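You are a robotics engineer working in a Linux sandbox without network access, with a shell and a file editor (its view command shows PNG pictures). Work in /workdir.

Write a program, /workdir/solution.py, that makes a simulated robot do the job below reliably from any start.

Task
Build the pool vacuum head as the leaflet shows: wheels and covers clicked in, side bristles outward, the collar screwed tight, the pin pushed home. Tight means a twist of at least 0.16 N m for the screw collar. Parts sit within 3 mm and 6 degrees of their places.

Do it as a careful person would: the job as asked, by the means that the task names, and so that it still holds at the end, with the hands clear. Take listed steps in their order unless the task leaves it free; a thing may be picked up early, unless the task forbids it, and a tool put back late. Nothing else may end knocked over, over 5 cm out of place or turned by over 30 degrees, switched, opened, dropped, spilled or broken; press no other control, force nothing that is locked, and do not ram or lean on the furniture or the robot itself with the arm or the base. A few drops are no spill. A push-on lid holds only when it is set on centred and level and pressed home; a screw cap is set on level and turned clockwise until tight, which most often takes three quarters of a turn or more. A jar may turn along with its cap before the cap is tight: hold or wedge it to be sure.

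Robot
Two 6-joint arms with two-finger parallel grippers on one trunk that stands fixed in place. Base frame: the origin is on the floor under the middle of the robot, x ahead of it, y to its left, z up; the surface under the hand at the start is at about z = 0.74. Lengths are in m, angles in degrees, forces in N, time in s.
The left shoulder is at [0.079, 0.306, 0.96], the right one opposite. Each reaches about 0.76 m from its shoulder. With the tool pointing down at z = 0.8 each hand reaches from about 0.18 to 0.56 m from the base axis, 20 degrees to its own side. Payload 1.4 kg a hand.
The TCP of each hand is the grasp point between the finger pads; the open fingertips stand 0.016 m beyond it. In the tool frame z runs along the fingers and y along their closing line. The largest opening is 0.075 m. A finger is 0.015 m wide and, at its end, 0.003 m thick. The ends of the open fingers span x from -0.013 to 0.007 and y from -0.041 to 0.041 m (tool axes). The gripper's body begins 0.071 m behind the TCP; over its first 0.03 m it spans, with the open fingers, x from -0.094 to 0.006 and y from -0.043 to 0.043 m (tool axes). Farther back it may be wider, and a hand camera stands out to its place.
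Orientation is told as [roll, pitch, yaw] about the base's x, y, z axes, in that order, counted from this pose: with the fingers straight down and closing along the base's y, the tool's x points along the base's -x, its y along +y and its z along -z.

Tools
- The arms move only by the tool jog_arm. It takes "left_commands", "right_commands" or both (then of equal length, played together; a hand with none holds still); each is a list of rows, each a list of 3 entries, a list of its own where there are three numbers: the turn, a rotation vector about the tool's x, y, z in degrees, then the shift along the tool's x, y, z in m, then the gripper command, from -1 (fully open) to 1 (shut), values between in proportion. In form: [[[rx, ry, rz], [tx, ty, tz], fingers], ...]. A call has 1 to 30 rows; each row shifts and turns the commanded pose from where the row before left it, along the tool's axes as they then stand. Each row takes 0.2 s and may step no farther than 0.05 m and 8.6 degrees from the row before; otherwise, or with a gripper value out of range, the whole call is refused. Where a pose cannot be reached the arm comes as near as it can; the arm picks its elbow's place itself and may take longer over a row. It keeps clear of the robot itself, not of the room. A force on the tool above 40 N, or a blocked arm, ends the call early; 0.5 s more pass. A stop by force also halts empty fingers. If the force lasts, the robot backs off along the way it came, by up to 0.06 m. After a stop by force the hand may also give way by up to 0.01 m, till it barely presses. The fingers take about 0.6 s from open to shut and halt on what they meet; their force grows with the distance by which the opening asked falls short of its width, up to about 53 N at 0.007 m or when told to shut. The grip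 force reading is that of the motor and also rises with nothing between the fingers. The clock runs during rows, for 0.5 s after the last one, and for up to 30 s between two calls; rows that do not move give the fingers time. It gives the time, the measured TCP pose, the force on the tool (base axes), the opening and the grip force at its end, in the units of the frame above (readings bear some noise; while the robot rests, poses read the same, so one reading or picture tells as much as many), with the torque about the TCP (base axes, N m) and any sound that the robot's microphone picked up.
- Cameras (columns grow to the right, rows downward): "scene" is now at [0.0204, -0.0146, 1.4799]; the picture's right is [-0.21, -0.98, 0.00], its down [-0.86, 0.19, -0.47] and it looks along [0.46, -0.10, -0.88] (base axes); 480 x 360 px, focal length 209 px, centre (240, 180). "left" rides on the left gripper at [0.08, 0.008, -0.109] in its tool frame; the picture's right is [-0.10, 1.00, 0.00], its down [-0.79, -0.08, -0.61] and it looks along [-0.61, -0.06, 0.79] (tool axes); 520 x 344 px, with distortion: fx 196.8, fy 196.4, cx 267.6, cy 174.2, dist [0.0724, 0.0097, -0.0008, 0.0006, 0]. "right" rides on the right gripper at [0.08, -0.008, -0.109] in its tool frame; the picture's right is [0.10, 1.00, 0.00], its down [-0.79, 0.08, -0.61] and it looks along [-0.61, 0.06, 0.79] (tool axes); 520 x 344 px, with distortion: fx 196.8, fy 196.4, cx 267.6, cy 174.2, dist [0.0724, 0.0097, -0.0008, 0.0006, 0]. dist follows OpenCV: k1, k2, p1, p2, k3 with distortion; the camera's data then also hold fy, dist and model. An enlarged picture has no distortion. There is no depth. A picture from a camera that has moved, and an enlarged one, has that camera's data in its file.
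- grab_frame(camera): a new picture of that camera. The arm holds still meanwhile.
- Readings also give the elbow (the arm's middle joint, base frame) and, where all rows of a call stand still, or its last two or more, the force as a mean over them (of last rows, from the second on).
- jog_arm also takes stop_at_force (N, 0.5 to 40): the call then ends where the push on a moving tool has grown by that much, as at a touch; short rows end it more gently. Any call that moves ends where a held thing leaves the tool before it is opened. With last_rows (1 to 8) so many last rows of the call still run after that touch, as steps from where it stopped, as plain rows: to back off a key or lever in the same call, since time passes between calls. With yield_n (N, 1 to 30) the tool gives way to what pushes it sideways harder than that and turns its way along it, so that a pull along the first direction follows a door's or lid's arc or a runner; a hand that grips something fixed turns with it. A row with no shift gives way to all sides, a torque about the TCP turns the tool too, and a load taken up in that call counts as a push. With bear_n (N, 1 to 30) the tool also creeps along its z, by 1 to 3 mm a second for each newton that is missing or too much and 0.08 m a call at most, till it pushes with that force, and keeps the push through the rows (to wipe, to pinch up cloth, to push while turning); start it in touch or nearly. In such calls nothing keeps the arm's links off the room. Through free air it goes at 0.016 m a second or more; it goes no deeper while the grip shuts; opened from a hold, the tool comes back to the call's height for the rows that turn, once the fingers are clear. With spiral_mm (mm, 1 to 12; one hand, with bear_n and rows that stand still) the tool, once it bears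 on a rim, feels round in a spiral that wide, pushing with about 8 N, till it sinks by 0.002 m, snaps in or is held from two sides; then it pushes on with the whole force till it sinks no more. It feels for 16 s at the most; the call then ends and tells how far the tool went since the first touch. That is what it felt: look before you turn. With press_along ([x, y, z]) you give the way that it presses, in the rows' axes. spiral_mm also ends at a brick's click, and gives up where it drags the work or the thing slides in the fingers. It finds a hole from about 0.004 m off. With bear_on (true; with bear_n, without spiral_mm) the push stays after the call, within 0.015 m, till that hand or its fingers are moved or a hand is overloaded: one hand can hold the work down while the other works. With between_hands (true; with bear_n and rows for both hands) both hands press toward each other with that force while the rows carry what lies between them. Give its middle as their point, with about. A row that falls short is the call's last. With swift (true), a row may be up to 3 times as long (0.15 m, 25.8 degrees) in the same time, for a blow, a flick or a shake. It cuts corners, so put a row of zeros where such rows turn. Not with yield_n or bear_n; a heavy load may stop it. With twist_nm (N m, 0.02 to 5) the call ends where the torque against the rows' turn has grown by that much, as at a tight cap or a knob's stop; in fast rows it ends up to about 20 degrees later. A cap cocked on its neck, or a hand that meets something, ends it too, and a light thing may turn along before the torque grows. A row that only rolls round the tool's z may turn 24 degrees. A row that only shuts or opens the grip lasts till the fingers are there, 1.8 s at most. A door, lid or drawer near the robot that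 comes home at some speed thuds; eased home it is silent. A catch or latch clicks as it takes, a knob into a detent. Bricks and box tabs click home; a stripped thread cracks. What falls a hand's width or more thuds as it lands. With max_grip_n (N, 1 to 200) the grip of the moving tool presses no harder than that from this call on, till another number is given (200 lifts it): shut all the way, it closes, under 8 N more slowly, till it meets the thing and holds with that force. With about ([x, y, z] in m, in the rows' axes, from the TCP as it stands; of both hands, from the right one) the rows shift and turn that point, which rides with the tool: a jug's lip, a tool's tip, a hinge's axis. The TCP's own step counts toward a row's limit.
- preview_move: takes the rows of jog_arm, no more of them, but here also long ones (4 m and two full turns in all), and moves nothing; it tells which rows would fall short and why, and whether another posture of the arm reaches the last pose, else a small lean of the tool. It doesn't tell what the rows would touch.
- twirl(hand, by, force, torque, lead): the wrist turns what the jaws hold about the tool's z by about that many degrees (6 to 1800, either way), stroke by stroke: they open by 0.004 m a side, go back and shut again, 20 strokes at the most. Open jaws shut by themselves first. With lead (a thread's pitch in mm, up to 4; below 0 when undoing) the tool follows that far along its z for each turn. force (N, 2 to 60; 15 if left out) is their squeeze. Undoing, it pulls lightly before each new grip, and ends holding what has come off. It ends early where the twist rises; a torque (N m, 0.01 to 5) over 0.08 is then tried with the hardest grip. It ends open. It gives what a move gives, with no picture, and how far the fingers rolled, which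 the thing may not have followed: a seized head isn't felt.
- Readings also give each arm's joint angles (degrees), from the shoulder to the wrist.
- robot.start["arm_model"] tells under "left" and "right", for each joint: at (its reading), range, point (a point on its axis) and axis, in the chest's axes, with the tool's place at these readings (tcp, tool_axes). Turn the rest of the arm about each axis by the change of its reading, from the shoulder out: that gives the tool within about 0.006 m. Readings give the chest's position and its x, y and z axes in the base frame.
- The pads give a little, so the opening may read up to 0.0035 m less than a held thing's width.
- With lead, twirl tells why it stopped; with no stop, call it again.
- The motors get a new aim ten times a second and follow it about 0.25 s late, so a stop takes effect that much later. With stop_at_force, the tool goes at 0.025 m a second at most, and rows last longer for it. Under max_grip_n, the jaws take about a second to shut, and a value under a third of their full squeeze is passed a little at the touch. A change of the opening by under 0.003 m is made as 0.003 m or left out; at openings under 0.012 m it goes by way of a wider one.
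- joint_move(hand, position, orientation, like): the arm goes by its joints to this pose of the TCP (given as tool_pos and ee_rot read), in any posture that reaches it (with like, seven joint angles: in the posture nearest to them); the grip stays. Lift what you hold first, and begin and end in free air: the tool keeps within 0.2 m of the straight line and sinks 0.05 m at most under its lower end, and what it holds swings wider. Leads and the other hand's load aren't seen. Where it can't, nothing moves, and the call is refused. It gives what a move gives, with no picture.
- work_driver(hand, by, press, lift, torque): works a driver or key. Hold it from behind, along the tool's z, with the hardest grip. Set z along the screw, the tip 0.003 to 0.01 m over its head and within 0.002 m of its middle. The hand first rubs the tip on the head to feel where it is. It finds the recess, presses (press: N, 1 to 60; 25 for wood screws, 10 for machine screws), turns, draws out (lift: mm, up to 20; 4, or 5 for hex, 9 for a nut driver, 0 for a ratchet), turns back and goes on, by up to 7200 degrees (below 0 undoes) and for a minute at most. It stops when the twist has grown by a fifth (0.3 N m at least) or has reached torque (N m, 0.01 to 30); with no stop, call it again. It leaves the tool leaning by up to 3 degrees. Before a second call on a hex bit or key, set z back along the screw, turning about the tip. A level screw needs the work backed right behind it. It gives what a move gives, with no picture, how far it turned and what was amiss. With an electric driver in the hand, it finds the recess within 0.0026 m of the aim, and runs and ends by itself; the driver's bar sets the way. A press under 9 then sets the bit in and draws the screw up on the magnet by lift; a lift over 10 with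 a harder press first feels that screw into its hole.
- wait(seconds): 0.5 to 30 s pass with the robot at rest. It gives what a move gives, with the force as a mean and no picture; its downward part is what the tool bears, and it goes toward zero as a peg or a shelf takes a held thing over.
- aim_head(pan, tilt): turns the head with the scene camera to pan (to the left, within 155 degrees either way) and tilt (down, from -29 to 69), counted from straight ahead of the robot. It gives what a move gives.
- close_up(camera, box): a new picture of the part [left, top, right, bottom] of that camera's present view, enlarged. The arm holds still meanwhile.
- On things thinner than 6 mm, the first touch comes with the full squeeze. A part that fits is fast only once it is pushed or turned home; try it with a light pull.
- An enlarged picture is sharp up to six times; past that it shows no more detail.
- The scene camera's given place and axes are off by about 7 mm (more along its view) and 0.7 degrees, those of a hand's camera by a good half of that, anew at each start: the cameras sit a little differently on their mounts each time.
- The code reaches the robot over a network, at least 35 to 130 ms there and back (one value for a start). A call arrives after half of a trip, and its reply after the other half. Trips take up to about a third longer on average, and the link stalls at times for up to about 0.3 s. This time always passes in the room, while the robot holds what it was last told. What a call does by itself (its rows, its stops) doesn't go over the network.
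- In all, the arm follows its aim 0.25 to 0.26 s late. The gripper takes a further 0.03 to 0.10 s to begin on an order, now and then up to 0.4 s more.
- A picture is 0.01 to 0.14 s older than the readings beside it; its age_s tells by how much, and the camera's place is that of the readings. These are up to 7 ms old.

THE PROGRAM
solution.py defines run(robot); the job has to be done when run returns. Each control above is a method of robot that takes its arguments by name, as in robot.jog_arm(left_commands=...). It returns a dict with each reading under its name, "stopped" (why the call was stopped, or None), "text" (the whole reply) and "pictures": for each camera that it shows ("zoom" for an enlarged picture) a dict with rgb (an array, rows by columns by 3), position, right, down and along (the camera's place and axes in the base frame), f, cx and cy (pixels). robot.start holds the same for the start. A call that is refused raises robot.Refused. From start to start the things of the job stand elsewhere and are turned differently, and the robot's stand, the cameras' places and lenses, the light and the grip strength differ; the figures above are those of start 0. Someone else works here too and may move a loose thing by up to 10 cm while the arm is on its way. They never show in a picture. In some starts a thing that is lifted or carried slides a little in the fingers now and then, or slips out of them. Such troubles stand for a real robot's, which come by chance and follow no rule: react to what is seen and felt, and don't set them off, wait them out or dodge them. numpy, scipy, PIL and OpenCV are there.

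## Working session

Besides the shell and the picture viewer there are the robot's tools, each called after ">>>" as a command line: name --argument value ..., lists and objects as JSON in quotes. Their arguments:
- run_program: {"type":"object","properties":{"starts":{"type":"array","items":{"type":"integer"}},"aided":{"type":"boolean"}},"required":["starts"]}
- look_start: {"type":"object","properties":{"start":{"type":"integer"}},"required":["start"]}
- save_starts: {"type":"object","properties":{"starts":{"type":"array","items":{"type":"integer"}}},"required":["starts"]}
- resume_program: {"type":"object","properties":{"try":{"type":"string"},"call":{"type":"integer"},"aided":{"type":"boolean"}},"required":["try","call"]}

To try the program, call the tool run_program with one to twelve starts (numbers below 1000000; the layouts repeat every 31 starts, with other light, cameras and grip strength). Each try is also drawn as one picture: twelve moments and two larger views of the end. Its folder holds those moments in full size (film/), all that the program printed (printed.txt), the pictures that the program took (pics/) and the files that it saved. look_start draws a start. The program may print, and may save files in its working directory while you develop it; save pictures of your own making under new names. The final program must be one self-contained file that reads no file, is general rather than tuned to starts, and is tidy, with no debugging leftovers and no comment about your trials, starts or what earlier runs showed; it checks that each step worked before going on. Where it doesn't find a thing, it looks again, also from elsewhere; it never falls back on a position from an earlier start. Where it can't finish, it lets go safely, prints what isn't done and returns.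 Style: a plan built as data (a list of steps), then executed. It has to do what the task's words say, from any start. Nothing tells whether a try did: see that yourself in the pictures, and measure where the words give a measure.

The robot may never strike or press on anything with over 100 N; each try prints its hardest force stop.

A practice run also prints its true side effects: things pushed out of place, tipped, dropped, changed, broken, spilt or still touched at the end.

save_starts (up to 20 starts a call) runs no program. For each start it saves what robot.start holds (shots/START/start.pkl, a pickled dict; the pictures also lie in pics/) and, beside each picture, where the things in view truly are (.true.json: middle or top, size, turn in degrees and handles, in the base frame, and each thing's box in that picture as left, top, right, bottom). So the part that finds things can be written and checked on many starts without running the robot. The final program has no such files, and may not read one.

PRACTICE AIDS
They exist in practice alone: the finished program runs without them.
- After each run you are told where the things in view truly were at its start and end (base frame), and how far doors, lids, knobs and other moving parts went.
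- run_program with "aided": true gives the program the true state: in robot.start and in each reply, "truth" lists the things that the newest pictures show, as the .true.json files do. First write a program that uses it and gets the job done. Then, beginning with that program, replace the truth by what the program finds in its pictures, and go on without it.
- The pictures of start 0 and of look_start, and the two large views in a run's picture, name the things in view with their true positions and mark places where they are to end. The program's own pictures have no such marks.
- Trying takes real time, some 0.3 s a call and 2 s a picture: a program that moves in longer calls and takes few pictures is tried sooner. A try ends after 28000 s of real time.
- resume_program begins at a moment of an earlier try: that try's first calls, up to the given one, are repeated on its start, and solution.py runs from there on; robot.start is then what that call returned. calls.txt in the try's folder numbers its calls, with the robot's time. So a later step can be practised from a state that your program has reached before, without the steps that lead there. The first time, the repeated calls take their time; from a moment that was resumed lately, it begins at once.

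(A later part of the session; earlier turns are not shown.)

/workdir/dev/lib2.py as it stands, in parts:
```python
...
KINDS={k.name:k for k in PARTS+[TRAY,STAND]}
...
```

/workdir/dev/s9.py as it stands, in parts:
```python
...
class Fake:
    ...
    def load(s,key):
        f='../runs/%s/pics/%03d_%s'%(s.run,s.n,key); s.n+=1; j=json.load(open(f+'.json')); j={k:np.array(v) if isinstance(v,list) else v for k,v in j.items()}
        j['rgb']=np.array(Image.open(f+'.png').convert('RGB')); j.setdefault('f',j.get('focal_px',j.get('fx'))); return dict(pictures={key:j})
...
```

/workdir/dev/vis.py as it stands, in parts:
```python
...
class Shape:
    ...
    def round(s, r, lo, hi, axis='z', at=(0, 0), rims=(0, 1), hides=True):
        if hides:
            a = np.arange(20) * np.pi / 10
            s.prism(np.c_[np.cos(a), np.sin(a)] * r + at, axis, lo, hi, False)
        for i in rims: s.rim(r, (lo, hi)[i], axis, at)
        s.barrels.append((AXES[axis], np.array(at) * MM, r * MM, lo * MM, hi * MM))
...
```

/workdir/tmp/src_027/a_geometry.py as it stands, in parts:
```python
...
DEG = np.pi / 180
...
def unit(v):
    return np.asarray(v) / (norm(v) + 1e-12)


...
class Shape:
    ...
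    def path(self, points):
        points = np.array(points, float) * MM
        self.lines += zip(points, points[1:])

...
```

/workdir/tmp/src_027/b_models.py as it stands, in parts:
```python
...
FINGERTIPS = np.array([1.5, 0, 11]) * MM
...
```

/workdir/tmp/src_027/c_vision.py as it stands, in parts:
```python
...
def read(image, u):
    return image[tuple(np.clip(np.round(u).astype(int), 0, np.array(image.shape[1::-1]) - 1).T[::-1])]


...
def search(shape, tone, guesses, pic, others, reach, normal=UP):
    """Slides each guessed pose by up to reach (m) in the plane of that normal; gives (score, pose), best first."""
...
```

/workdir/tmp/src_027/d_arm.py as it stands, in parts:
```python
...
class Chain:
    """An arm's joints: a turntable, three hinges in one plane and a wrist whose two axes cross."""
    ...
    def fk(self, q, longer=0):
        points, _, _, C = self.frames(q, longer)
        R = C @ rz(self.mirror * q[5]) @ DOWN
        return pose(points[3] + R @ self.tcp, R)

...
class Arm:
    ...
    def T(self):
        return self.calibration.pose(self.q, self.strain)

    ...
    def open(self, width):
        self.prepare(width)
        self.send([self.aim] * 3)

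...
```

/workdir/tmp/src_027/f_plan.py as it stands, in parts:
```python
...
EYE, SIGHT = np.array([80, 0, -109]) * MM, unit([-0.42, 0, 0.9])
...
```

```bash
cd /workdir && ls runs | tail -40 | tr '\n' ' '; ls runs/027_start186; grep -n -A12 "place True" runs/027_start186/log.txt | head -60; cat dev/lib2.py | head -60; cat dev/mock.py
```

```text
021_start97 021_start98 022_start31 023_start31 024_start124 024_start127 024_start128 024_start129 024_start131 024_start134 024_start136 024_start141 025_start156 025_start157 025_start159 025_start161 025_start163 025_start166 025_start168 025_start170 026_start156 026_start157 026_start159 026_start161 026_start163 026_start166 026_start168 026_start170 027_start186 027_start187 027_start189 027_start190 027_start191 027_start194 027_start196 027_start198 027_start200 027_start202 027_start204 027_start205 calls.txt
data.pkl
film
film.png
log.txt
ov
pics
printed.txt
solution.py
state
62: 176   366 place True [ 320.  -268.   787.3] q [  5.5  24.2 123.7  36.1  91.6   4. ]
63- 180   373 deck 0.52 [ 0.1 -4.  -0.1 -0.1  0.  -0.9]
64- 180   373    fit 40 held wheel 0.62 [ 318.4 -268.9  836. ]
65- 180   373 standing 74.7 [2.6 2.7] [-0.4 -0.1  1.5]
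66- 183   376    fit 42 held wheel 0.62 [ 322.  -270.9  797.1]
67- 183   376 standing 36.0 [6.  1.5] [ 0.2 -2.1  0.1]
68- 186   381 trim 3 [ 0.   1.2  0.  -0.  -0.1  0.2]
69- 188   384    fit 44 held wheel 0.68 [ 310.4 -273.1  779.6]
70- 188   384 standing 18.7 [-5.6 -0.7] [-0.6  2.   0.1]
71- 188   384 GATE 26.3 aim [0. 0.] passed
72- 192   391 trim 4 [ 0.   1.   0.   0.3 -0.3  0.1]
73- 194   393    fit 46 held wheel 0.67 [ 310.9 -273.2  771.5]
74- 194   393 standing 10.2 [-4.9 -0.8] [-0.7  2.5 -0.1]
--
107: 239   484 place True [ 383.4 -273.7  786.2] q [  3.2  27.  118.4  28.2  90.8   4. ]
108- 243   490    fit 61 held wheel 0.54 [ 382.7 -272.9  835.2]
109- 243   490 held 0.54 [ 0.1  0.3  0.1 -1.2  0.   0. ] w 13.0
110- 243   490 standing 74.0 [-0.8  0.1] [ 1.3 -0.1  0.3]
111- 246   494    fit 63 held wheel 0.58 [ 386.4 -273.   796. ]
112- 246   494 standing 34.9 [2.8 1.7] [ 0.1 -1.4 -0.1]
113- 247   496 trim 1 [ 0.   2.4  0.  -0.3  0.2 -0.2]
114- 249   498    fit 65 held wheel 0.62 [ 378.1 -274.5  779.4]
115- 249   498 standing 18.6 [-5.5 -0.6] [-0.5  1.5 -0.2]
116- 249   498 GATE 26.3 aim [0. 0.] passed
117- 254   506 trim 5 [ 0.  -0.2  0.   0.4 -0.3 -0.3]
118- 256   509    fit 67 held wheel 0.58 [ 379.5 -274.4  770.7]
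119- 256   509 standing 10.0 [-4.2 -0.1] [-0.7  1.8 -0.5]
--
138: 282   556 place True [321.2  -3.9 788.2] q [51.  37.1 98.6 34.1 97.4 46.9]
139- 286   561    fit 75 held wheel 0.61 [319.6  -1.6 836.9]
140- 286   561 standing 75.5 [0.4 1. ] [0.3 0.5 0.2]
141- 289   564    fit 77 held wheel 0.63 [322.4  -4.3 795.9]
142- 289   564 standing 34.7 [ 2.7 -2. ] [-1.1 -0.8 -0.2]
143- 289   564 trim 0 [ 0.   2.2  0.  -0.1 -0.6  0.3]
144- 291   567    fit 79 held wheel 0.63 [318.1   0.  781.2]
145- 291   567 standing 20.3 [-1.5  1.9] [ 0.3  0.7 -0.1]
146- 291   567 GATE 26.3 aim [0. 0.] passed
147- 293   571 trim 2 [ 0.  -0.2  0.   0.2  0.1  0.3]
148- 295   573    fit 81 held wheel 0.65 [318.   -0.4 772. ]
149- 295   573 standing 10.7 [-1.4  1.3] [ 0.5  1.  -0.1]
150- 295   573 GATE 16.5 aim [0. 0.] passed
--
190: 358   669 place True [392.5  -4.  787.2] q [41.4 54.6 68.  54.1 89.2 37.8]
191- 362   676    fit 103 held wheel 0.59 [393.1  -5.7 837. ]
192- 362   676 standing 75.7 [ 1.3 -1.5] [-0.6 -0.1  0.2]
193- 365   680    fit 105 held wheel 0.59 [395.5  -6.5 796.4]
194- 365   680 standing 35.1 [ 4.  -2.3] [-0.9 -0.8  0.3]
195- 367   683 trim 2 [ 0.   0.2  0.  -0.6 -0.5 -0.3]
196- 369   685    fit 107 held wheel 0.65 [389.4  -2.2 781.8]
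197- 369   685 standing 20.7 [-1.4  2. ] [0.3 1.  0.4]
198- 369   685 GATE 26.3 aim [0. 0.] passed
199- 371   688 trim 2 [ 0.  -0.6  0.   0.3 -0.   0.1]
200- 373   690    fit 109 held wheel 0.66 [388.4  -2.  770.8]
201- 373   690 standing 9.8 [-1.9  1.5] [ 0.4  1.6 -0. ]
202- 373   690 GATE 16.5 aim [0. 0.] passed
--
222: 398   727 place True [ 312.  -207.9  780.4] q [ 63.2  59.2  62.5  26.1  74.7 -26.1]
223- 404   739    fit 119 held weight 0.59 [ 311.1 -212.5  821.9]
224- 404   739 held 0.59 [ 1.7 -0.   1.9  0.5 -1.2 -0.2] w 29.3
225- 404   739 standing 57.5 [-1.2 -1.8] [-1.1  0.4 -0.3]
import os,pickle,glob,sys,time
_d=os.path.dirname(os.path.abspath(__file__))
for _f in sorted(glob.glob(os.path.join(_d,'../src/*.py'))): exec(compile(open(_f).read(),_f,'exec'))
exec(open(os.path.join(_d,'draw.py')).read())
def dev_reply(*a): pass
dev_views=dev_kick=dev_move=dev_fit=dev_deck=note=dev_reply
np.set_printoptions(precision=2,suppress=True,linewidth=200)
def mosaic0(D):
    t=D['tiles']; w=D['wide']; out=[]
    for k,z in enumerate(t):
        x,y=k%4*120,100+k//4*90; a=w['rgb'][y:y+90,x:x+120].astype(np.float32); b=cv2.resize(z['rgb'],(120,90),interpolation=cv2.INTER_AREA).astype(np.float32)
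        out.append(np.clip(z['rgb']*np.median((a+5)/(b+5),(0,1)),0,255).astype(np.uint8))
    return dict(t[0],rgb=np.vstack([np.hstack(out[:4]),np.hstack(out[4:])]))
KINDS={k.name:k for k in PARTS+[TRAY,STAND]}
def unpic(p):
    return Picture(dict(rgb=cv2.imdecode(p['jpg'],1),f=p['f'],cx=p['c'][0]+.5,cy=p['c'][1]+.5),p['cam'],p.get('d',.2))
def undeck(d):
    B=Bench(None); B.deck=d['deck'].copy(); B.fitted=[Thing(KINDS[n],T) for n,T in d['fitted']]
    return B,[unpic(p) for p in d['pics']],[(hand_shape(d['w']),d['tool'])]+[(KINDS[n].shape,T) for n,T in d['held']]
def over(pic,shape,T,others,txt='',col=(255,0,0),im=None):
    im=pic.rgb.copy() if im is None else im
    for p in visible(shape,T,pic,others,5)[1]: cv2.circle(im,tuple(np.round(p*16).astype(int)),8,col,-1,cv2.LINE_AA,4)
    cv2.putText(im,txt,(3,14),0,.5,(0,255,0),1); return im
def sheet(ims,cols,f='/workdir/tmp/m.png'):
    ims=list(ims)+[np.zeros_like(ims[0])]*(-len(ims)%cols)
    cv2.imwrite(f,np.vstack([np.hstack(ims[i:i+cols]) for i in range(0,len(ims),cols)])[...,::-1])
U=np.repeat([MM,DEG],3)
"""mock.py layouts...: runs the whole plan on an ideal robot with the vision patched out."""
from lib2 import *
import lib2, traceback
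V=os.environ.get('V')
class Mock:
    class Refused(Exception): pass
    def __init__(s,st):
        s.start=pickle.load(open(f'../shots/{st%31}/start.pkl','rb')); s.r={k:v for k,v in s.start.items() if k!='pictures'}; s.r['stopped']=None; s.calls=0; s.t=0
        s.cmd={d:pose(s.r[d+'_tool_pos'],Rotation.from_euler('xyz',s.r[d+'_ee_rot'],degrees=True).as_matrix()@DOWN) for d in ('left','right')}; s.q={}; s.turned=0
    def out(s,d):
        a=s.w.arms[d=='right']; c=a.chain.ik(s.cmd[d])-a.sag(a.q); q=s.q.get(d,c); b=a.friction.lead(np.ones(6),a.chain.levers(q))-a.friction.lead(np.zeros(6),a.chain.levers(q))
        s.q[d]=q=np.clip(q,c-abs(b),c+abs(b)); T=a.chain.fk(q)
        s.r[d+'_tool_pos']=T[:3,3]; s.r[d+'_ee_rot']=Rotation.from_matrix(T[:3,:3]@DOWN).as_euler('xyz',degrees=True)
    def jog_arm(s,left_commands=None,right_commands=None,**o):
        s.calls+=1; r={}
        for d,rows in (('left',left_commands),('right',right_commands)):
            for t,sh,f in rows or ():
                assert norm(t)<=8.6 and norm(sh)<=.05 and abs(f)<=1 and len(rows)<=30
                s.cmd[d]=s.cmd[d]@pose(sh,rot(np.array(t)*DEG)); s.out(d); s.t+=.2
                s.r[d+'_gripper_width']=(1-f)/2*WIDEST if f<1 else s.width
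                if 'twist_nm' in o:
                    s.turned+=abs(t[2])
                    if s.turned>300: return dict(s.r,stopped='twist')
        s.t+=.6
        return dict(s.r)
    def joint_move(s,hand,position,orientation,like):
        s.cmd[hand]=pose(position,Rotation.from_euler('xyz',orientation,degrees=True).as_matrix()@DOWN); s.out(hand); return dict(s.r)
    def close_up(s,camera,box): return dict(pictures=dict(zoom=dict(rgb=np.full((86,130,3),128,np.uint8),f=50,cx=65,cy=43)))
    def wait(s,seconds): return dict(s.r)
lib2.measure=lambda shape,T,*a,**k:(T,.6)
Bench.inspect=lambda *a,**k:True
Bench.sight_deck=Bench.glimpse_deck=lambda s,*a,**k:(s.deck,.5)
Worker.find_fingers=lambda s:True
Calibration.learn=lambda s,*a:s.views.append(a)
Friction.learn=lambda *a:None
_pick=Route.pick; _take=Worker.take; _press=Arm.press; _over=Bench.overview
def pick(s,*a):
    r=_pick(s,*a); R.width=r[2].width; return r
Route.pick=pick
def press(s,force,at,*a,**k):
    aim=s.aim; _press(s,force*.02,at,*a)
    if norm(force)>(30 if len(R.w.bench.fitted)%3==0 else 15): s.sounds+='snap'
Arm.press=press
def nudge(s,turns): s.follow(s.q+turns,moving=turns!=0)
Arm.nudge=nudge
Arm.resists=lambda s,w:True
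_sf=Worker.sight_fitted
PINS=[]
Worker.sight_fitted=lambda s,p:(_sf(s,p),shifted(p.T,[0,-PINS.pop(0)*MM,0]) if p.kind is PIN and PINS else p.T)[1]
RELAYS=[]
_sq=Job.squeeze_pin
def sq(s,*a): R.width=.0536; _sq(s,*a)
Job.squeeze_pin=sq
_sd=Worker.set_down
def sd(s,*a): RELAYS.append(s.kind.name); return _sd(s,*a)
Worker.set_down=sd
_dn=Worker.draw_nearer
def dn(s,t):
    pull=best_pull(s.arms,t,Relief(s.bench.obstacles(t)))[2]; RELAYS.append('PULL-'+t.kind.name); sv=s.survey
    s.survey=lambda: s.bench.loose.append(Thing(t.kind,shifted(t.T,pull*.8))); _dn(s,t); del s.survey
Worker.draw_nearer=dn
_pa=Worker.put_aside
def pa(s,t,c): _pa(s,t,c); RELAYS.append('ASIDE(%d,%d)'%tuple(s.bench.loose[-1].T[:2,3]*1e3))
Worker.put_aside=pa
_fi=ForkSeating.__init__
def fi(s,*a):
    _fi(s,*a); RELAYS.append('fork-leeway'+str([int(s.arm.chain.leeway(s.arm.calibration.rough_joints(s.goal(b)))/DEG) for b in (60,14,3)]))
ForkSeating.__init__=fi
_gv=Worker.go_to_view
def gv(s,p,*a,**k):
    r=_gv(s,p,*a,**k)
    if 'along' in k and len(PINS)==4: RELAYS.append('pinview%s'%np.round((s.arm.T@s.arm.mount)[:3,3]*1e3-p*1e3).astype(int).tolist())
    return r
Worker.go_to_view=gv
if V: lib2.note=lambda *a: print('  ',*a) if a[0] in V.split(',') or V=='all' else None
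else: lib2.note=lambda *a: print('   ',*a) if a[0]=='TROUBLE' else None
for st in map(int,sys.argv[1:]):
    D=pickle.load(open(glob.glob(f'../runs/*_start{st}/scene.pkl')[0],'rb')); m=mosaic0(D); lib2.mosaic=lambda r: Picture(m,given_pose(m),.85)
    PINS[:]=[12,12,9,9,0]; R=Mock(st); w=R.w=Job(R); t0=time.time(); R.width=.05
    def over(s):
        if s.deck is None:
            f=f'../tmp/over{st}.pkl'
            if os.path.exists(f):
                s.deck,s.middle,L=pickle.load(open(f,'rb')); s.loose=[Thing(KINDS[n],T) for n,T in L]
            else:
                _over(s); pickle.dump((s.deck,s.middle,[(t.kind.name,t.T) for t in s.loose]),open(f,'wb'))
            print(st,'missing',[k.name for k in PARTS if s.missing(k)],end=' ')
            for k in PARTS:
                if s.missing(k): s.loose.append(Thing(k,k.lying(rz(1),*(s.middle[:2]+[.22,-.27]))))
    Bench.overview=over
    try:
        for name,*step in plan():
            if V: print(name)
            tr=w.attempt(*step)
            if tr:
                print(st,'FAILED',name,repr(tr)); pickle.dump((w.bench.deck,w.bench.middle,[(t.kind.name,t.T) for t in w.bench.loose],[(t.kind.name,t.T) for t in w.bench.fitted]),open(f'../tmp/fail{st}.pkl','wb')); break
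    except Exception: traceback.print_exc()
    print(st,'calls',R.calls,'time %.0f'%R.t,'cpu %.0f'%(time.time()-t0),'relays',*RELAYS,flush=True); RELAYS.clear()
```

```bash
cd /workdir/dev && cat > /tmp/st1.py <<'E'
from lib2 import *
import re
st=pickle.load(open('../shots/0/start.pkl','rb'))
ch=Chain(st['arm_model']['left'],np.array(st['chest position']))
rows=[]
for d in sorted(glob.glob('../runs/02[14567]_start*')):
    if not os.path.exists(d+'/log.txt'): continue
    L=open(d+'/log.txt').read().split('\n'); kind=None; cur=None
    for l in L:
        m=re.search(r' take (\w+) (\w+) ([\d.]+|inf) .* w ([\d.]+)',l)
        if m: kind,side,cost,w=m.groups()
        m=re.search(r'(\d+) place True \[(.*)\] q \[(.*)\]',l)
        if m:
            q=np.array(m.group(3).split(),float); T=ch.fk(q*DEG)
            el=np.degrees(np.arcsin(-(T[:3,:3]@unit(FINGERTIPS-EYE))[2])); lean=np.degrees(np.arccos(-T[2,2]))
            cur=dict(run=d[8:],t=int(m.group(1)),kind=kind,el=el,lean=lean,q=q,bl=0,tr=[],w=float(w),ins=0,cost=float(cost)); rows.append(cur)
        elif cur is not None:
            if 'BLOCKED' in l: cur['bl']+=1
            if 'INSIST' in l: cur['ins']+=1
            if 'TROUBLE' in l: cur['tr'].append(l.split('TROUBLE')[1][:60]); cur=None
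            elif ' take ' in l or 'STEP' in l: cur=None
pickle.dump(rows,open('/tmp/rows.pkl','wb'))
for k in KINDS:
    R=[r for r in rows if r['kind']==k]
    if not R: continue
    print(k,len(R))
    for lo,hi in ((-20,12),(12,18),(18,25),(25,35),(35,50),(50,65),(65,91)):
        S=[r for r in R if lo<=r['el']<hi]
        if S: print('   el %d-%d n %d blocked %.2f insist %.2f troubles %d'%(lo,hi,len(S),np.mean([r['bl'] for r in S]),np.mean([r['ins'] for r in S]),sum(bool(r['tr']) for r in S)))
for r in rows:
    if r['bl']>=3 or r['tr']: print(r['run'],r['t'],r['kind'],'el %.0f lean %.0f w %.0f'%(r['el'],r['lean'],r['w']*1e3),r['q'].round(),r['bl'],r['tr'])
E
PYTHONPATH=.:$PYTHONPATH python /tmp/st1.py
```

```text
wheel 95
   el -20-12 n 1 blocked 0.00 insist 2.00 troubles 0
   el 12-18 n 3 blocked 2.67 insist 4.67 troubles 1
   el 18-25 n 3 blocked 0.00 insist 0.00 troubles 0
   el 25-35 n 13 blocked 0.08 insist 0.15 troubles 0
   el 35-50 n 32 blocked 0.09 insist 0.25 troubles 0
   el 50-65 n 39 blocked 0.03 insist 0.10 troubles 1
   el 65-91 n 4 blocked 0.00 insist 0.25 troubles 1
weight 152
   el -20-12 n 3 blocked 6.00 insist 6.00 troubles 2
   el 12-18 n 7 blocked 1.57 insist 1.71 troubles 0
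   el 18-25 n 8 blocked 0.62 insist 0.88 troubles 0
   el 25-35 n 21 blocked 0.52 insist 0.71 troubles 0
   el 35-50 n 40 blocked 0.20 insist 0.30 troubles 5
   el 50-65 n 66 blocked 0.47 insist 0.56 troubles 11
   el 65-91 n 7 blocked 0.71 insist 1.00 troubles 1
cover 88
   el 12-18 n 1 blocked 5.00 insist 6.00 troubles 0
   el 18-25 n 2 blocked 4.00 insist 4.50 troubles 0
   el 25-35 n 22 blocked 0.36 insist 0.50 troubles 1
   el 35-50 n 24 blocked 0.92 insist 1.04 troubles 1
   el 50-65 n 32 blocked 0.28 insist 0.41 troubles 1
   el 65-91 n 7 blocked 0.14 insist 0.29 troubles 0
brush 56
   el -20-12 n 1 blocked 0.00 insist 0.00 troubles 1
   el 12-18 n 1 blocked 12.00 insist 12.00 troubles 1
   el 18-25 n 2 blocked 0.00 insist 0.00 troubles 1
   el 25-35 n 7 blocked 0.43 insist 0.43 troubles 2
   el 35-50 n 16 blocked 0.88 insist 0.94 troubles 3
   el 50-65 n 23 blocked 0.87 insist 0.91 troubles 4
   el 65-91 n 6 blocked 0.17 insist 0.17 troubles 0
ring 28
   el 18-25 n 3 blocked 0.33 insist 0.33 troubles 1
   el 25-35 n 4 blocked 3.00 insist 3.00 troubles 1
   el 35-50 n 16 blocked 0.06 insist 0.06 troubles 5
   el 50-65 n 3 blocked 0.33 insist 0.33 troubles 0
   el 65-91 n 2 blocked 0.00 insist 0.00 troubles 0
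swivel 29
   el -20-12 n 1 blocked 0.00 insist 0.00 troubles 0
   el 12-18 n 5 blocked 0.00 insist 0.00 troubles 0
   el 25-35 n 2 blocked 0.00 insist 0.00 troubles 0
   el 35-50 n 6 blocked 0.17 insist 0.17 troubles 0
   el 50-65 n 4 blocked 0.00 insist 0.00 troubles 1
   el 65-91 n 11 blocked 0.00 insist 0.09 troubles 0
collar 28
   el 25-35 n 4 blocked 0.00 insist 0.00 troubles 1
   el 35-50 n 6 blocked 0.00 insist 0.00 troubles 0
   el 50-65 n 17 blocked 0.00 insist 0.00 troubles 10
   el 65-91 n 1 blocked 0.00 insist 0.00 troubles 0
fork 30
   el 18-25 n 2 blocked 3.50 insist 6.00 troubles 0
   el 25-35 n 8 blocked 0.75 insist 2.62 troubles 1
   el 35-50 n 20 blocked 4.00 insist 5.30 troubles 5
pin 28
   el 12-18 n 6 blocked 2.00 insist 0.00 troubles 2
   el 18-25 n 21 blocked 0.95 insist 0.00 troubles 2
   el 25-35 n 1 blocked 0.00 insist 0.00 troubles 0
021_start101 325 wheel el 18 lean 39 w 14 [ 54.  69.  46.  43. 123.  47.] 3 []
021_start101 1393 brush el 51 lean 6 w 57 [ 24.  38. 101.  41.  84. -66.] 0 [" Halted('stopped in row 7 (right hand): the held thing left "]
021_start101 1921 brush el 58 lean 1 w 57 [ 26.  39.  98.  44.  90. -64.] 0 [" Trouble('the brush is not in its seat') "]
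021_start101 1999 brush el 59 lean 3 w 57 [ 27.  41.  96.  45.  91. -63.] 12 [" Trouble('the brush does not go in') "]
021_start103 776 weight el 54 lean 5 w 30 [ 18.  38. 101.  37.  88. -72.] 12 [" Trouble('the weight does not go in') "]
021_start104 1894 fork el 39 lean 18 w 28 [40. 49. 63. 50. 86. -8.] 22 [" Lost('the fork is not in its seat') "]
021_start109 972 brush el 37 lean 19 w 57 [  8.  27. 120.  36. 109. 100.] 0 [" Halted('stopped in row 8 (left hand): the held thing left t"]
021_start109 1153 brush el 39 lean 18 w 57 [  7.  26. 120.  36. 108.  99.] 12 [" Trouble('the brush does not go in') "]
021_start109 1411 brush el 52 lean 5 w 57 [ 10.  25. 122.  31.  85. -79.] 1 [" Lost('the brush is not in its seat') "]
021_start112 980 weight el 52 lean 5 w 30 [ 48.  62.  56.  58.  88. -44.] 3 []
021_start93 2076 fork el 47 lean 10 w 28 [ 23.  27.  98.  54. 100.  68.] 8 []
021_start96 2208 fork el 36 lean 21 w 28 [44. 41. 75. 42. 89.  4.] 19 [" Lost('the fork is not in its seat') "]
021_start97 232 wheel el 15 lean 41 w 14 [ 61.  70.  41.  45. 125.  55.] 5 [" Trouble('the wheel does not go in') "]
021_start97 1014 weight el 52 lean 5 w 30 [ 41.  48.  81.  46.  88. -50.] 0 [" Halted('stopped in row 8 (left hand): the held thing left t"]
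021_start98 838 cover el 35 lean 21 w 37 [ 54.  66.  46.  50.  78. -36.] 2 [" Halted('stopped in row 5 (right hand): the arm was blocked;"]
021_start98 1452 ring el 38 lean 19 w 43 [ 30.  42.  86.  55.  71. -92.] 0 [" Halted('stopped in row 10 (left hand): the held thing left "]
021_start98 2215 fork el 39 lean 18 w 28 [ 28.  39.  80.  44.  83. -18.] 9 []
024_start127 580 weight el 56 lean 2 w 30 [ 36.  34. 108.  39.  88. -52.] 0 [" Halted('stopped in row 7 (left hand): the held thing left t"]
024_start127 1273 pin el 19 lean 38 w 16 [ 32.  41.  94.  23.  58. -52.] 4 []
024_start128 343 weight el 35 lean 22 w 30 [ 49.  64.  51.  47.  77. -41.] 0 [" Halted('stopped in row 6 (left hand): the held thing left t"]
024_start128 413 weight el 34 lean 23 w 30 [ 49.  62.  54.  44.  76. -40.] 3 []
024_start128 1032 pin el 17 lean 39 w 16 [ 20.  46.  82.  33.  54. -66.] 3 []
024_start129 606 fork el 20 lean 37 w 28 [40. 46. 72. 26. 84. -2.] 6 []
024_start131 773 pin el 18 lean 39 w 16 [ 26.  44.  88.  28.  56. -56.] 4 []
024_start136 996 pin el 19 lean 38 w 16 [ 14.  33. 107.  28.  53. -77.] 3 []
024_start141 552 fork el 39 lean 19 w 28 [ 32.  42.  74.  49.  80. -12.] 3 []
026_start156 268 wheel el 69 lean 12 w 14 [ 10.  39. 103.  51.  89.   9.] 0 [" Lost('the wheel has slipped out of the fingers') "]
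026_start156 420 wheel el 59 lean 2 w 14 [ 11.  30. 114.  38.  91.  10.] 0 [" Lost('the wheel has slipped out of the fingers') "]
026_start156 770 brush el 49 lean 8 w 57 [ 49.  60.  58.  56.  84. -41.] 0 [" Lost('the brush has slipped out of the fingers') "]
026_start156 969 brush el 6 lean 51 w 57 [ 23.  30. 126.  -4.  45. -58.] 0 [" Lost('the brush has slipped out of the fingers') "]
026_start156 1240 ring el 36 lean 21 w 43 [ 52.  55.  62.  45.  78. -39.] 0 [" Lost('the ring has slipped out of the fingers') "]
026_start157 301 weight el 46 lean 11 w 30 [ 60.  66.  46.  60.  82. -26.] 0 [" Lost('the weight has slipped out of the fingers') "]
026_start157 476 swivel el 56 lean 3 w 38 [ 33.  26. 103.  48.  90.  81.] 0 [" Lost('the swivel has slipped out of the fingers') "]
026_start157 731 collar el 56 lean 3 w 55 [ 47.  28. 108.  41.  90. -86.] 0 [" Lost('the collar has slipped out of the fingers') "]
026_start157 866 collar el 56 lean 3 w 55 [ 47.  30. 105.  42.  90. -70.] 0 [" Trouble('the collar is not in its seat') "]
026_start157 917 collar el 56 lean 4 w 55 [ 47.  28. 109.  40.  90. -85.] 0 [" Trouble('the collar is not in its seat') "]
026_start157 972 collar el 28 lean 29 w 55 [ 33.  27. 110.  38.  62. -83.] 0 [" Trouble('the collar is not in its seat') "]
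026_start157 1038 collar el 56 lean 3 w 55 [ 47.  29. 108.  41.  89. -85.] 0 [" Trouble('the collar is not in its seat') "]
026_start157 1102 collar el 56 lean 3 w 55 [ 47.  30. 105.  42.  90. -70.] 0 [" Trouble('the collar is not in its seat') "]
026_start157 1163 collar el 55 lean 3 w 55 [ 35.  33. 100.  45.  90.  53.] 0 [" Trouble('the collar is not in its seat') "]
026_start157 1218 collar el 56 lean 2 w 55 [ 33.  30. 106.  42.  90.  81.] 0 [" Trouble('the collar is not in its seat') "]
026_start157 1280 collar el 56 lean 2 w 55 [ 33.  30. 106.  42.  90.  81.] 0 [" Trouble('the collar is not in its seat') "]
026_start157 1350 collar el 57 lean 3 w 55 [ 33.  30. 106.  42.  90.  81.] 0 [" Trouble('the collar is not in its seat') "]
026_start157 1422 fork el 49 lean 9 w 28 [33. 40. 78. 56. 83. -8.] 0 [" Lost('the fork has slipped out of the fingers') "]
026_start157 1613 pin el 18 lean 39 w 16 [ 20.  26. 118.  17.  55. -62.] 0 [" Lost('the pin has slipped out of the fingers') "]
026_start159 268 weight el 51 lean 7 w 30 [ 28.  53.  72.  49.  86. -62.] 0 [" Lost('the weight has slipped out of the fingers') "]
026_start159 359 weight el 50 lean 7 w 30 [ 28.  53.  71.  50.  86. -62.] 0 [" Lost('the weight has slipped out of the fingers') "]
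026_start159 708 brush el 24 lean 33 w 57 [ 46.  70.  40.  44.  69. -40.] 0 [" Lost('the brush has slipped out of the fingers') "]
026_start159 1131 ring el 25 lean 32 w 43 [ 45.  47.  79.  30. 111.  40.] 0 [" Lost('the ring has slipped out of the fingers') "]
026_start159 1344 fork el 26 lean 31 w 28 [ 27.  45.  70.  37.  76. -13.] 0 [" Lost('the fork has slipped out of the fingers') "]
026_start159 2129 pin el 18 lean 39 w 16 [ 19.  46.  82.  34.  54. -67.] 0 [" Lost('the pin has slipped out of the fingers') "]
026_start161 254 weight el 53 lean 5 w 30 [ 42.  52.  74.  49.  89. -48.] 0 [" Lost('the weight has slipped out of the fingers') "]
026_start161 337 weight el 56 lean 2 w 30 [ 49.  44.  89.  45.  91. -41.] 0 [" Lost('the weight has slipped out of the fingers') "]
026_start161 521 weight el 56 lean 1 w 30 [ 52.  54.  71.  55.  89. -39.] 0 [" Lost('the weight has slipped out of the fingers') "]
026_start161 938 cover el 26 lean 31 w 37 [ 57.  60.  62.  32.  73. -31.] 0 [" Lost('the cover has slipped out of the fingers') "]
026_start163 232 weight el 48 lean 9 w 30 [ 49.  62.  54.  58.  83. -38.] 0 [" Lost('the weight has slipped out of the fingers') "]
026_start163 314 weight el 49 lean 8 w 30 [ 50.  63.  54.  59.  84. -38.] 0 [" Halted('stopped in row 8 (left hand): the held thing left t"]
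026_start166 236 weight el 50 lean 8 w 30 [ 49.  52.  75.  50.  83. -40.] 0 [" Lost('the weight has slipped out of the fingers') "]
026_start166 664 weight el 56 lean 3 w 30 [ 45.  44.  90.  47.  88. -48.] 0 [" Lost('the weight has slipped out of the fingers') "]
026_start166 1209 ring el 48 lean 10 w 43 [ 38.  43.  85.  56. 100.  80.] 0 [" Lost('the ring has slipped out of the fingers') "]
026_start166 1401 fork el 41 lean 16 w 28 [38. 50. 60. 55. 83. -6.] 0 [" Lost('the fork has slipped out of the fingers') "]
026_start166 2416 pin el 16 lean 41 w 16 [ 29.  38. 100.  20.  55. -54.] 0 [" Lost('the pin has slipped out of the fingers') "]
026_start166 2563 pin el 18 lean 39 w 16 [ 30.  38.  99.  21.  57. -54.] 8 []
026_start168 869 brush el 34 lean 23 w 57 [ 58.  64.  50.  46.  78. -28.] 0 [" Lost('the brush has slipped out of the fingers') "]
026_start168 999 brush el 33 lean 24 w 57 [ 58.  63.  52.  45.  78. -28.] 0 [" Lost('the brush has slipped out of the fingers') "]
026_start168 1397 ring el 48 lean 9 w 43 [45. 41. 88. 47. 98. 39.] 0 [" Lost('the ring has slipped out of the fingers') "]
026_start170 314 weight el 66 lean 10 w 30 [ 19.  37. 106.  40.  99. -74.] 0 [" Lost('the weight has slipped out of the fingers') "]
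026_start170 388 weight el 56 lean 1 w 30 [ 18.  22. 128.  29.  90. -75.] 0 [" Lost('the weight has slipped out of the fingers') "]
026_start170 465 weight el 52 lean 5 w 30 [  4.  19. 132.  28.  94.  91.] 0 [" Lost('the weight has slipped out of the fingers') "]
026_start170 786 cover el 56 lean 2 w 37 [ 35.  44.  90.  44.  90. -58.] 0 [" Lost('the cover has slipped out of the fingers') "]
027_start186 1411 collar el 58 lean 4 w 55 [ 36.  25. 115.  43.  91. -83.] 0 [" Halted('stopped in row 7 (right hand): the held thing left "]
027_start187 911 weight el 15 lean 42 w 30 [ 36.  42. 100.   9.  59. -48.] 4 []
027_start189 1282 brush el 16 lean 41 w 57 [ 15.  28. 122.  18.  50. -71.] 12 [" Trouble('the brush does not go in') "]
027_start190 1025 cover el 22 lean 35 w 37 [ 19.  42.  93.  28.  59. -68.] 7 []
027_start190 1400 ring el 27 lean 30 w 43 [ 36.  53.  67.  47.  62. -68.] 12 [" Trouble('the ring does not go in') "]
027_start191 748 weight el 2 lean 55 w 30 [  5.  44. 102.  29.  35. -84.] 6 [" Halted('the left forearm leant on something, up to 30 N') "]
027_start194 867 weight el 7 lean 50 w 30 [ 16.  45. 100.  20.  42. -64.] 12 [" Trouble('the weight does not go in') "]
027_start196 761 weight el 15 lean 42 w 30 [ 55.  63.  59.  21.  69. -26.] 3 []
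027_start196 1479 cover el 16 lean 41 w 37 [  0.  37. 108.  31.  49. -90.] 5 []
027_start198 1613 cover el 36 lean 21 w 37 [ 16.  31. 111.  30.  71. -77.] 9 []
027_start198 2514 pin el 21 lean 36 w 16 [ 15.  32. 109.  28.  56. -76.] 0 [" Trouble('the pin is not in its seat') "]
027_start200 1125 cover el 57 lean 1 w 37 [ 26.  37. 103.  39.  91. -64.] 5 []
027_start200 1948 fork el 39 lean 18 w 28 [ 26.  32.  91.  42.  80. -16.] 12 [" Trouble('the fork does not go in') "]
027_start202 1277 brush el 27 lean 30 w 17 [ 42.  30. 116.  13. 111.  37.] 3 []
027_start202 1408 ring el 47 lean 10 w 43 [ 30.  30. 106.  34.  93.  31.] 1 [" Trouble('the ring is not in its seat') "]
027_start204 612 weight el 65 lean 8 w 30 [ 43.  40. 100.  46.  96. -52.] 3 []
027_start204 1073 cover el 36 lean 21 w 37 [ 34.  44.  88.  38.  71. -58.] 4 []
027_start205 1591 cover el 28 lean 28 w 37 [ 12.  32. 112.  30.  62. -75.] 5 []
```

```bash
cd /workdir && cat dev/hooks.py; cat dev/full.py; cat dev/s9.py | head -50; cat dev/s10.py | head -40
```

```text
import pickle, time, traceback, os
np.set_printoptions(precision=1, suppress=True, linewidth=220)
DEV = dict(moves=[], fits=[], decks=[], t=0, n=0, keys=set(), log=None, calls=0)
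def note(*a):
    if DEV['log'] is None: DEV['log'] = open('log.txt', 'w')
    print('%4d %5.0f' % (DEV['calls'], DEV['t']), *a, file=DEV['log'], flush=True)
def dev_reply(arm, r):
    DEV['t'] = r['time']
    new = set(r) - DEV['keys']; DEV['keys'] |= set(r)
    if new and len(new) < 6: note('KEYS', {k: str(r[k])[:150] for k in new})
    if r.get('stopped'): note('STOPPED', r['stopped'], '|', r['text'][:300].replace('\n', ' '))
def dev_move(arm, path, way, peak):
    DEV['moves'].append(dict(t=DEV['t'], side=arm.side, q0=path[0], goal=path[-1], q=arm.q, aim=peak, way=way, load=arm.load))
def dev_kick(arm, turns, start): DEV.setdefault('kicks', []).append(dict(t=DEV['t'], side=arm.side, turns=turns, got=arm.q - start, q=start, st=arm.friction.sticking.copy(), load=arm.load))
def dev_pic(pic): return dict(jpg=cv2.imencode('.jpg', pic.rgb, [1, 95])[1], f=pic.f, c=pic.centre, cam=pic.T, d=pic.distance)
def dev_deck(bench, pics, hand, reach):
    w = DEV['w']; K = {id(k.shape): k.name for k in PARTS}
    DEV['decks'].append(dict(n=DEV['n'] + 1, t=DEV['t'], pics=[dev_pic(p) for p in pics], tool=hand[0][1], w=w.arm.opening, held=[(K[id(s)], T) for s, T in hand[1:]], reach=reach, deck=bench.deck, side=w.arm.side,
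                             fitted=[(t.kind.name, t.T) for t in bench.fitted], q=w.arm.q, strain=w.arm.strain, mount=w.arm.mount, load=w.arm.load))
def dev_fit(stage, name, q, T, pic=None, shape=None, others=(), extra=None):
    if pic is None: return
    DEV['n'] += 1; os.makedirs('ov', exist_ok=True); im = pic.rgb.copy()
    for p in visible(shape, T, pic, others, 6)[1]: cv2.circle(im, tuple(np.round(p * 16).astype(int)), 8, (255, 0, 0), -1, cv2.LINE_AA, 4)
    cv2.putText(im, '%d %s %s %s' % (DEV['n'], stage, name, np.round(q, 2).tolist()), (3, 14), 0, .5, (0, 255, 0), 1)
    cv2.imwrite('ov/%03d_%s_%s.jpg' % (DEV['n'], stage, name), im[..., ::-1])
    if stage != 'deck': note('   fit', DEV['n'], stage, name, np.round(q, 2).tolist(), T[:3, 3] * 1e3)
    if stage in ('inspect', 'held', 'seated'):
        DEV['fits'].append(dict(n=DEV['n'], stage=stage, name=name, q=q, T=T, jpg=cv2.imencode('.jpg', pic.rgb, [1, 93])[1], f=pic.f, c=pic.centre, cam=pic.T, tool=others[0][1], w=DEV['w'].arm.opening, deck=DEV['w'].bench.deck, extra=extra))
class Counting:
    def __init__(s, robot): s.r = robot; s.start = robot.start; s.Refused = robot.Refused
    def __getattr__(s, k):
        def f(**kw):
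            DEV['calls'] += 1
            return getattr(s.r, k)(**kw)
        return f
def dev_state(w, name, step):
    S = dict(calls=DEV['calls'], step=step, arms=[{k: getattr(a, k) for k in ('aim', 'q', 'mount', 'fingers', 'load', 'opening', 'strain')} | dict(cal=a.calibration.values, views=a.calibration.views, fr=(a.friction.terms, a.friction.spread)) for a in w.arms],
             arm=w.arm and w.arm.side, deck=w.bench.deck, middle=w.bench.middle, loose=[(t.kind.name, t.T) for t in w.bench.loose], fitted=[(t.kind.name, t.T) for t in w.bench.fitted],
             start={k: v for k, v in DEV['start'].items() if k not in ('pictures', 'text', 'truth')} | dict(pictures={k: dict(v, rgb=v['rgb'].shape) for k, v in DEV['start']['pictures'].items()}))
    os.makedirs('state', exist_ok=True); pickle.dump(S, open('state/%s.pkl' % name, 'wb')); note('STATE', name)
def dev_restore(robot, S):
    now = robot.start; st = S['start']; robot.start = DEV['start'] = dict(st, pictures={k: dict(v, rgb=np.zeros(v['rgb'], np.uint8)) for k, v in st['pictures'].items()})
    w = DEV['w'] = Job(robot); K = {k.name: k for k in PARTS + [TRAY, STAND]}
    for a, s in zip(w.arms, S['arms']):
        for k in ('aim', 'q', 'mount', 'fingers', 'load', 'opening', 'strain'): setattr(a, k, s[k])
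        a.sent = a.chain.fk(a.aim); a.calibration.use(s['cal']); a.calibration.views = s['views']; a.friction.terms, a.friction.spread = s['fr']
        if a.side == S['arm']: w.arm = a
    b = w.bench; b.deck, b.middle = S['deck'], S['middle']; b.loose = [Thing(K[n], T) for n, T in S['loose']]; b.fitted = [Thing(K[n], T) for n, T in S['fitted']]
    DEV['calls'] = S['calls']; w.step = S['step']
    return w
def dev_save():
    pickle.dump(dict(moves=DEV['moves'], fits=DEV['fits'], decks=DEV['decks'], kicks=DEV.get('kicks'), views=DEV.get('views'), wides=DEV.get('wides')), open('data.pkl', 'wb'))
def dev_claim(tag):
    for k in range(99):
        try: os.close(os.open('/tmp/claim_%s_%d' % (tag, k), os.O_CREAT | os.O_EXCL)); return k
        except FileExistsError: pass
def dev_run(robot, only=range(99), state=None, go_on=False):
    robot = Counting(robot); DEV['start'] = robot.start; t0 = time.time(); failed = []
    w = DEV['w'] = dev_restore(robot, state) if state else Job(robot)
    try:
        for i, (name, *step) in enumerate(plan()):
            if state and i <= state['step'] or i not in only or {18: 17, 20: 19}.get(i) in failed: continue
            note('STEP', i, name, 'real %.0f cpu %.0f' % (time.time() - t0, time.process_time()))
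            trouble = w.attempt(*step)
            if trouble:
                print('FAILED', name, repr(trouble)); failed += [i] + [20] * (i == 19); w.give_up()
                if not go_on or i == 0: break
            dev_state(w, '%02d' % i, i); dev_save()
    except Exception as e:
        note(traceback.format_exc()); print(repr(e))
    dev_save()
def dev_views(w, kind, T, views):
    b = w.bench
    DEV.setdefault('views', []).append(dict(t=DEV['t'], name=kind.name, T=T, views=[[dev_pic(p) for p in v] for v in views], deck=b.deck, middle=b.middle, truth=DEV.get('truth'),
        fitted=[(t.kind.name, t.T) for t in b.fitted], loose=[(t.kind.name, t.T) for t in b.loose]))
_suspects = Bench.suspects
def suspects(b, kind, pic, hand, around):
    DEV.setdefault('wides', []).append(dict(t=DEV['t'], name=kind.name, pic=dev_pic(pic), tool=hand[0][1], w=DEV['w'].arm.opening, deck=b.deck, middle=b.middle, truth=DEV.get('truth'),
        fitted=[(t.kind.name, t.T) for t in b.fitted], loose=[(t.kind.name, t.T) for t in b.loose]))
    return _suspects(b, kind, pic, hand, around)
Bench.suspects = suspects
def run(robot): dev_run(robot)
from lib2 import *
import lib2, json
from PIL import Image
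lib2.note=lambda *a: print('  ',*a)
class Fake:
    def __init__(s,run,n): s.run,s.n=run,n
    def aim_head(s,**k): pass
    def load(s,key):
        f='../runs/%s/pics/%03d_%s'%(s.run,s.n,key); s.n+=1; j=json.load(open(f+'.json')); j={k:np.array(v) if isinstance(v,list) else v for k,v in j.items()}
        j['rgb']=np.array(Image.open(f+'.png').convert('RGB')); j.setdefault('f',j.get('focal_px',j.get('fx'))); return dict(pictures={key:j})
    def grab_frame(s,camera): return s.load('scene')
    def close_up(s,camera,box): return s.load('zoom')
if __name__=='__main__':
  for st in sys.argv[1:]:
    run='021_start'+st; N=sorted(int(os.path.basename(f).split('_')[0]) for f in glob.glob('../runs/%s/pics/*_scene.png'%run))[1:]
    T=[float(l.split()[1]) for l in open('../runs/%s/calls.txt'%run) if 'aim_head' in l]; C=[int(l.split()[0]) for l in open('../runs/%s/calls.txt'%run) if 'aim_head' in l]
    S=[pickle.load(open(f,'rb')) for f in sorted(glob.glob('../runs/%s/state/*.pkl'%run))]; B=Bench(None); B.survey=lambda *a:None; print(run)
    for n,c in list(zip(N,C))[:5]:
        s=[s for s in S if s['calls']<c]
        if s: B.fitted=[Thing(KINDS[k],M) for k,M in s[-1]['fitted']]; B.deck=s[-1]['deck']
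        B.robot=Fake(run,n); print(n,len(B.fitted),end=''); B.overview()
from lib2 import *
import lib2
ims=[]
def bench(d):
    B=Bench(None); B.deck,B.middle=d['deck'],d['middle']; B.fitted=[Thing(KINDS[n],T) for n,T in d['fitted']]; B.loose=[Thing(KINDS[n],T) for n,T in d['loose']]; return B
got={}
lib2.dev_fit=lambda st,name,score,T,*a: got.update(score=score,T=T)
for run in sys.argv[1:]:
    D=pickle.load(open('../runs/%s/data.pkl'%run,'rb'))
    for d in (D['views'] or [])[:7]:
        if not d['views']: continue
        B=bench(d); kind=KINDS[d['name']]; views=[[unpic(p) for p in v] for v in d['views']]; t=time.time()
        ok=B.identify(kind,d['T'][:3,3],views); T=got['T']; print(run,int(d['t']),kind.name,ok,'%.2f'%got['score'],T[:3,3]*1e3,T[2,:3],'%.0fs'%(time.time()-t))
        if got['score']>.8:
          for _,p in (views*3)[:3]:
            u=p.project(T[:3,3]); s=(1.2 if kind is FORK else 2)/(p.scale(T[:3,3])*MM); im=(255*(p.rgb/255.)**.6).astype(np.uint8); over(p,kind.shape,T,[],im=im)
            im=cv2.warpAffine(im,np.float32([[s,0,100-s*u[0]],[0,s,80-s*u[1]]]),(200,160),flags=cv2.INTER_CUBIC)
            cv2.putText(im,'%s %d %s'%(run[9:],d['t'],ok),(3,12),0,.4,(255,0,0),1); ims.append(im)
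sheet(ims,6)
```

```bash
cd /workdir && grep -h "SEATED pin\|poke\|squeeze" runs/027_start*/log.txt | cut -c1-150 | head -120
```

```text
1176  2059 SEATED pin 0.48 0.53 [ 0.5 -5.6 -0.3  2.3 -1.2  0.9] [ 0.5 -3.3 -2.2] 
1182  2067 SEATED pin 0.48 0.48 [ 0.8 -5.3 -0.  -1.6  1.8  1.5] [ 0.9 -5.8  0.9] 
1191  2079 poke [ 0.6 -2.3 -1.3]
1192  2081 poke press [ 0.5 -1.8 -1.1]
1200  2091 SEATED pin 0.45 0.48 [ 0.4 -1.2  0.  -1.2 -6.8  0.6] [ 0.6 -2.   1.5] 
1191  2075 SEATED pin 0.46 0.48 [ 0.2 -8.8  0.1  3.   0.9 -0.3] [ 0.3 -4.3 -1.3] 
1197  2083 SEATED pin 0.52 0.57 [ 0.6 -5.1 -0.   3.3 -0.3  0.5] [ 0.5 -4.7 -1.2] 
1206  2095 poke [-5.  -2.2 -3.6]
1207  2097 poke press [-5.  -1.8 -3.3]
1215  2107 SEATED pin 0.41 0.44 [ -0.2  -2.4   0.1  -1.5 -10.   -0.2] [-0.1 -3.2  1.7] 
1225  2121 poke [-4.4 -2.3 -2.8]
1226  2123 poke press [-4.5 -1.9 -2.6]
1234  2133 SEATED pin 0.40 0.43 [ 0.2 -1.3  0.1 -1.3 -9.6  0.5] [ 0.2 -1.5  0.1] 
1477  2338 SEATED pin 0.55 0.57 [ 0.5 -3.1 -0.1  0.7  1.1 -0.4] [ 0.5 -2.2 -1. ] 
1483  2346 SEATED pin 0.48 0.55 [ 0.8 -2.7 -0.1 -1.   1.6 -0.3] [ 0.6 -1.  -3.6] 
1494  2361 poke [ 2.4 -2.5 -3.5]
1495  2363 poke press [ 2.7 -1.4 -3.1]
1503  2372 SEATED pin 0.54 0.57 [ 0.8 -1.1 -0.1 -0.8  1.5  0.2] [ 0.8 -0.2 -1.6] 
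1374  2247 SEATED pin 0.55 0.56 [-0.4 -6.3 -0.   3.   1.6 -1.1] [-0.5 -5.1 -0.9] 
1380  2254 SEATED pin 0.53 0.54 [-0.1 -6.2  0.1  3.1  1.4  0.3] [-0.1 -5.9 -0.9] 
1389  2266 poke [ 2.3 -2.7 -2.5]
1390  2268 poke press [ 2.3 -1.9 -2. ]
1398  2278 SEATED pin 0.32 0.38 [ 0.5 -1.3  0.   2.9  0.1 -7.4] [ 0.8 -2.8  2.6] 
1491  2478 SEATED pin 0.47 0.49 [ 1.1 -6.   0.1  2.5 -0.1  1. ] [ 1.2 -0.7 -1.2] 
1497  2486 SEATED pin 0.51 0.60 [ 1.1 -2.1 -0.1  0.3 -1.  -0.1] [ 1.2 -3.6  2.1] 
1508  2500 poke [ 2.2 -1.3 -0.6]
1509  2502 poke press [ 2.  -0.5 -0.2]
1517  2512 SEATED pin 0.49 0.59 [ 0.7 -2.4 -0.1  1.1  0.2  1.4] [ 0.6  0.4 -3.4] 
1526  2523 poke [ 2.1 -1.8 -1.2]
1527  2525 poke press [ 2.2 -1.  -0.9]
1535  2535 SEATED pin 0.51 0.61 [ 0.6 -1.5 -0.1  5.   0.1  1.5] [ 0.6  0.  -2.9] 
1422  2544 SEATED pin 0.28 0.44 [  2.5 -32.7   8.5   3.7   1.6   6.3] [  2.5 -32.7   8.5] 
1506  2432 SEATED pin 0.43 0.47 [ 0.5 -6.4  0.  -0.6  1.  -0.6] [ 0.5 -5.7 -0.8] 
1512  2440 SEATED pin 0.47 0.48 [ 0.3 -6.9 -0.   2.9  0.4  0.3] [ 0.4 -7.8  1.4] 
1521  2453 poke [-0.8 -2.4 -2.8]
1522  2455 poke press [-0.5 -1.9 -2.2]
1530  2465 SEATED pin 0.51 0.52 [ 0.4 -1.1 -0.   2.9 -2.3  0.4] [ 0.4 -1.1 -0. ] 
1363  2223 SEATED pin 0.53 0.54 [  0.5 -11.6   0.   -5.    1.1  -1.1] [ 0.5 -9.8 -1.2] 
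1369  2230 SEATED pin 0.46 0.51 [  0.6 -11.3   0.    1.9   1.    0.3] [  0.7 -11.1   1.6] 
1378  2242 poke [ 1.1 -1.9 -1.8]
1379  2244 poke press [ 0.9 -0.9 -1.2]
1387  2254 SEATED pin 0.27 0.47 [ 3.5 -1.7  1.  -1.9  1.  -0.7] [ 3.5 -1.7  1. ] 
1325  2097 SEATED pin 0.51 0.53 [-0.4 -4.8  0.1 -3.8  0.6 -0.9] [-0.3 -5.7  0.6] 
1331  2105 SEATED pin 0.51 0.53 [ 0.4 -4.  -0.1  3.6 -0.2 -0.3] [ 0.3 -3.1 -1.8] 
1343  2121 poke [ 1.4 -2.7 -4.6]
1344  2122 poke press [ 1.1 -1.9 -3.9]
1352  2132 SEATED pin 0.57 0.57 [ 0.3 -0.9  0.  -2.1  0.9 -0.5] [ 0.3 -0.8 -0.3] 
1612  2898 SEATED pin 0.54 0.55 [-0.1 -5.5 -0.1 -4.4  1.4 -0.5] [-0.1 -5.7  0. ] 
1618  2906 SEATED pin 0.44 0.46 [ 0.2  3.5  0.   0.9 -2.8 -0.2] [ 0.4  4.1 -1. ] 
1629  2922 poke [ 4.8 -6.2  8.1]
1630  2924 poke press [ 4.9 -5.4  9.1]
1638  2934 SEATED pin 0.27 0.42 [ 1.9 -1.1 -4.1  5.6 10.4  0.3] [ 1.9 -1.1 -4.1] 
```

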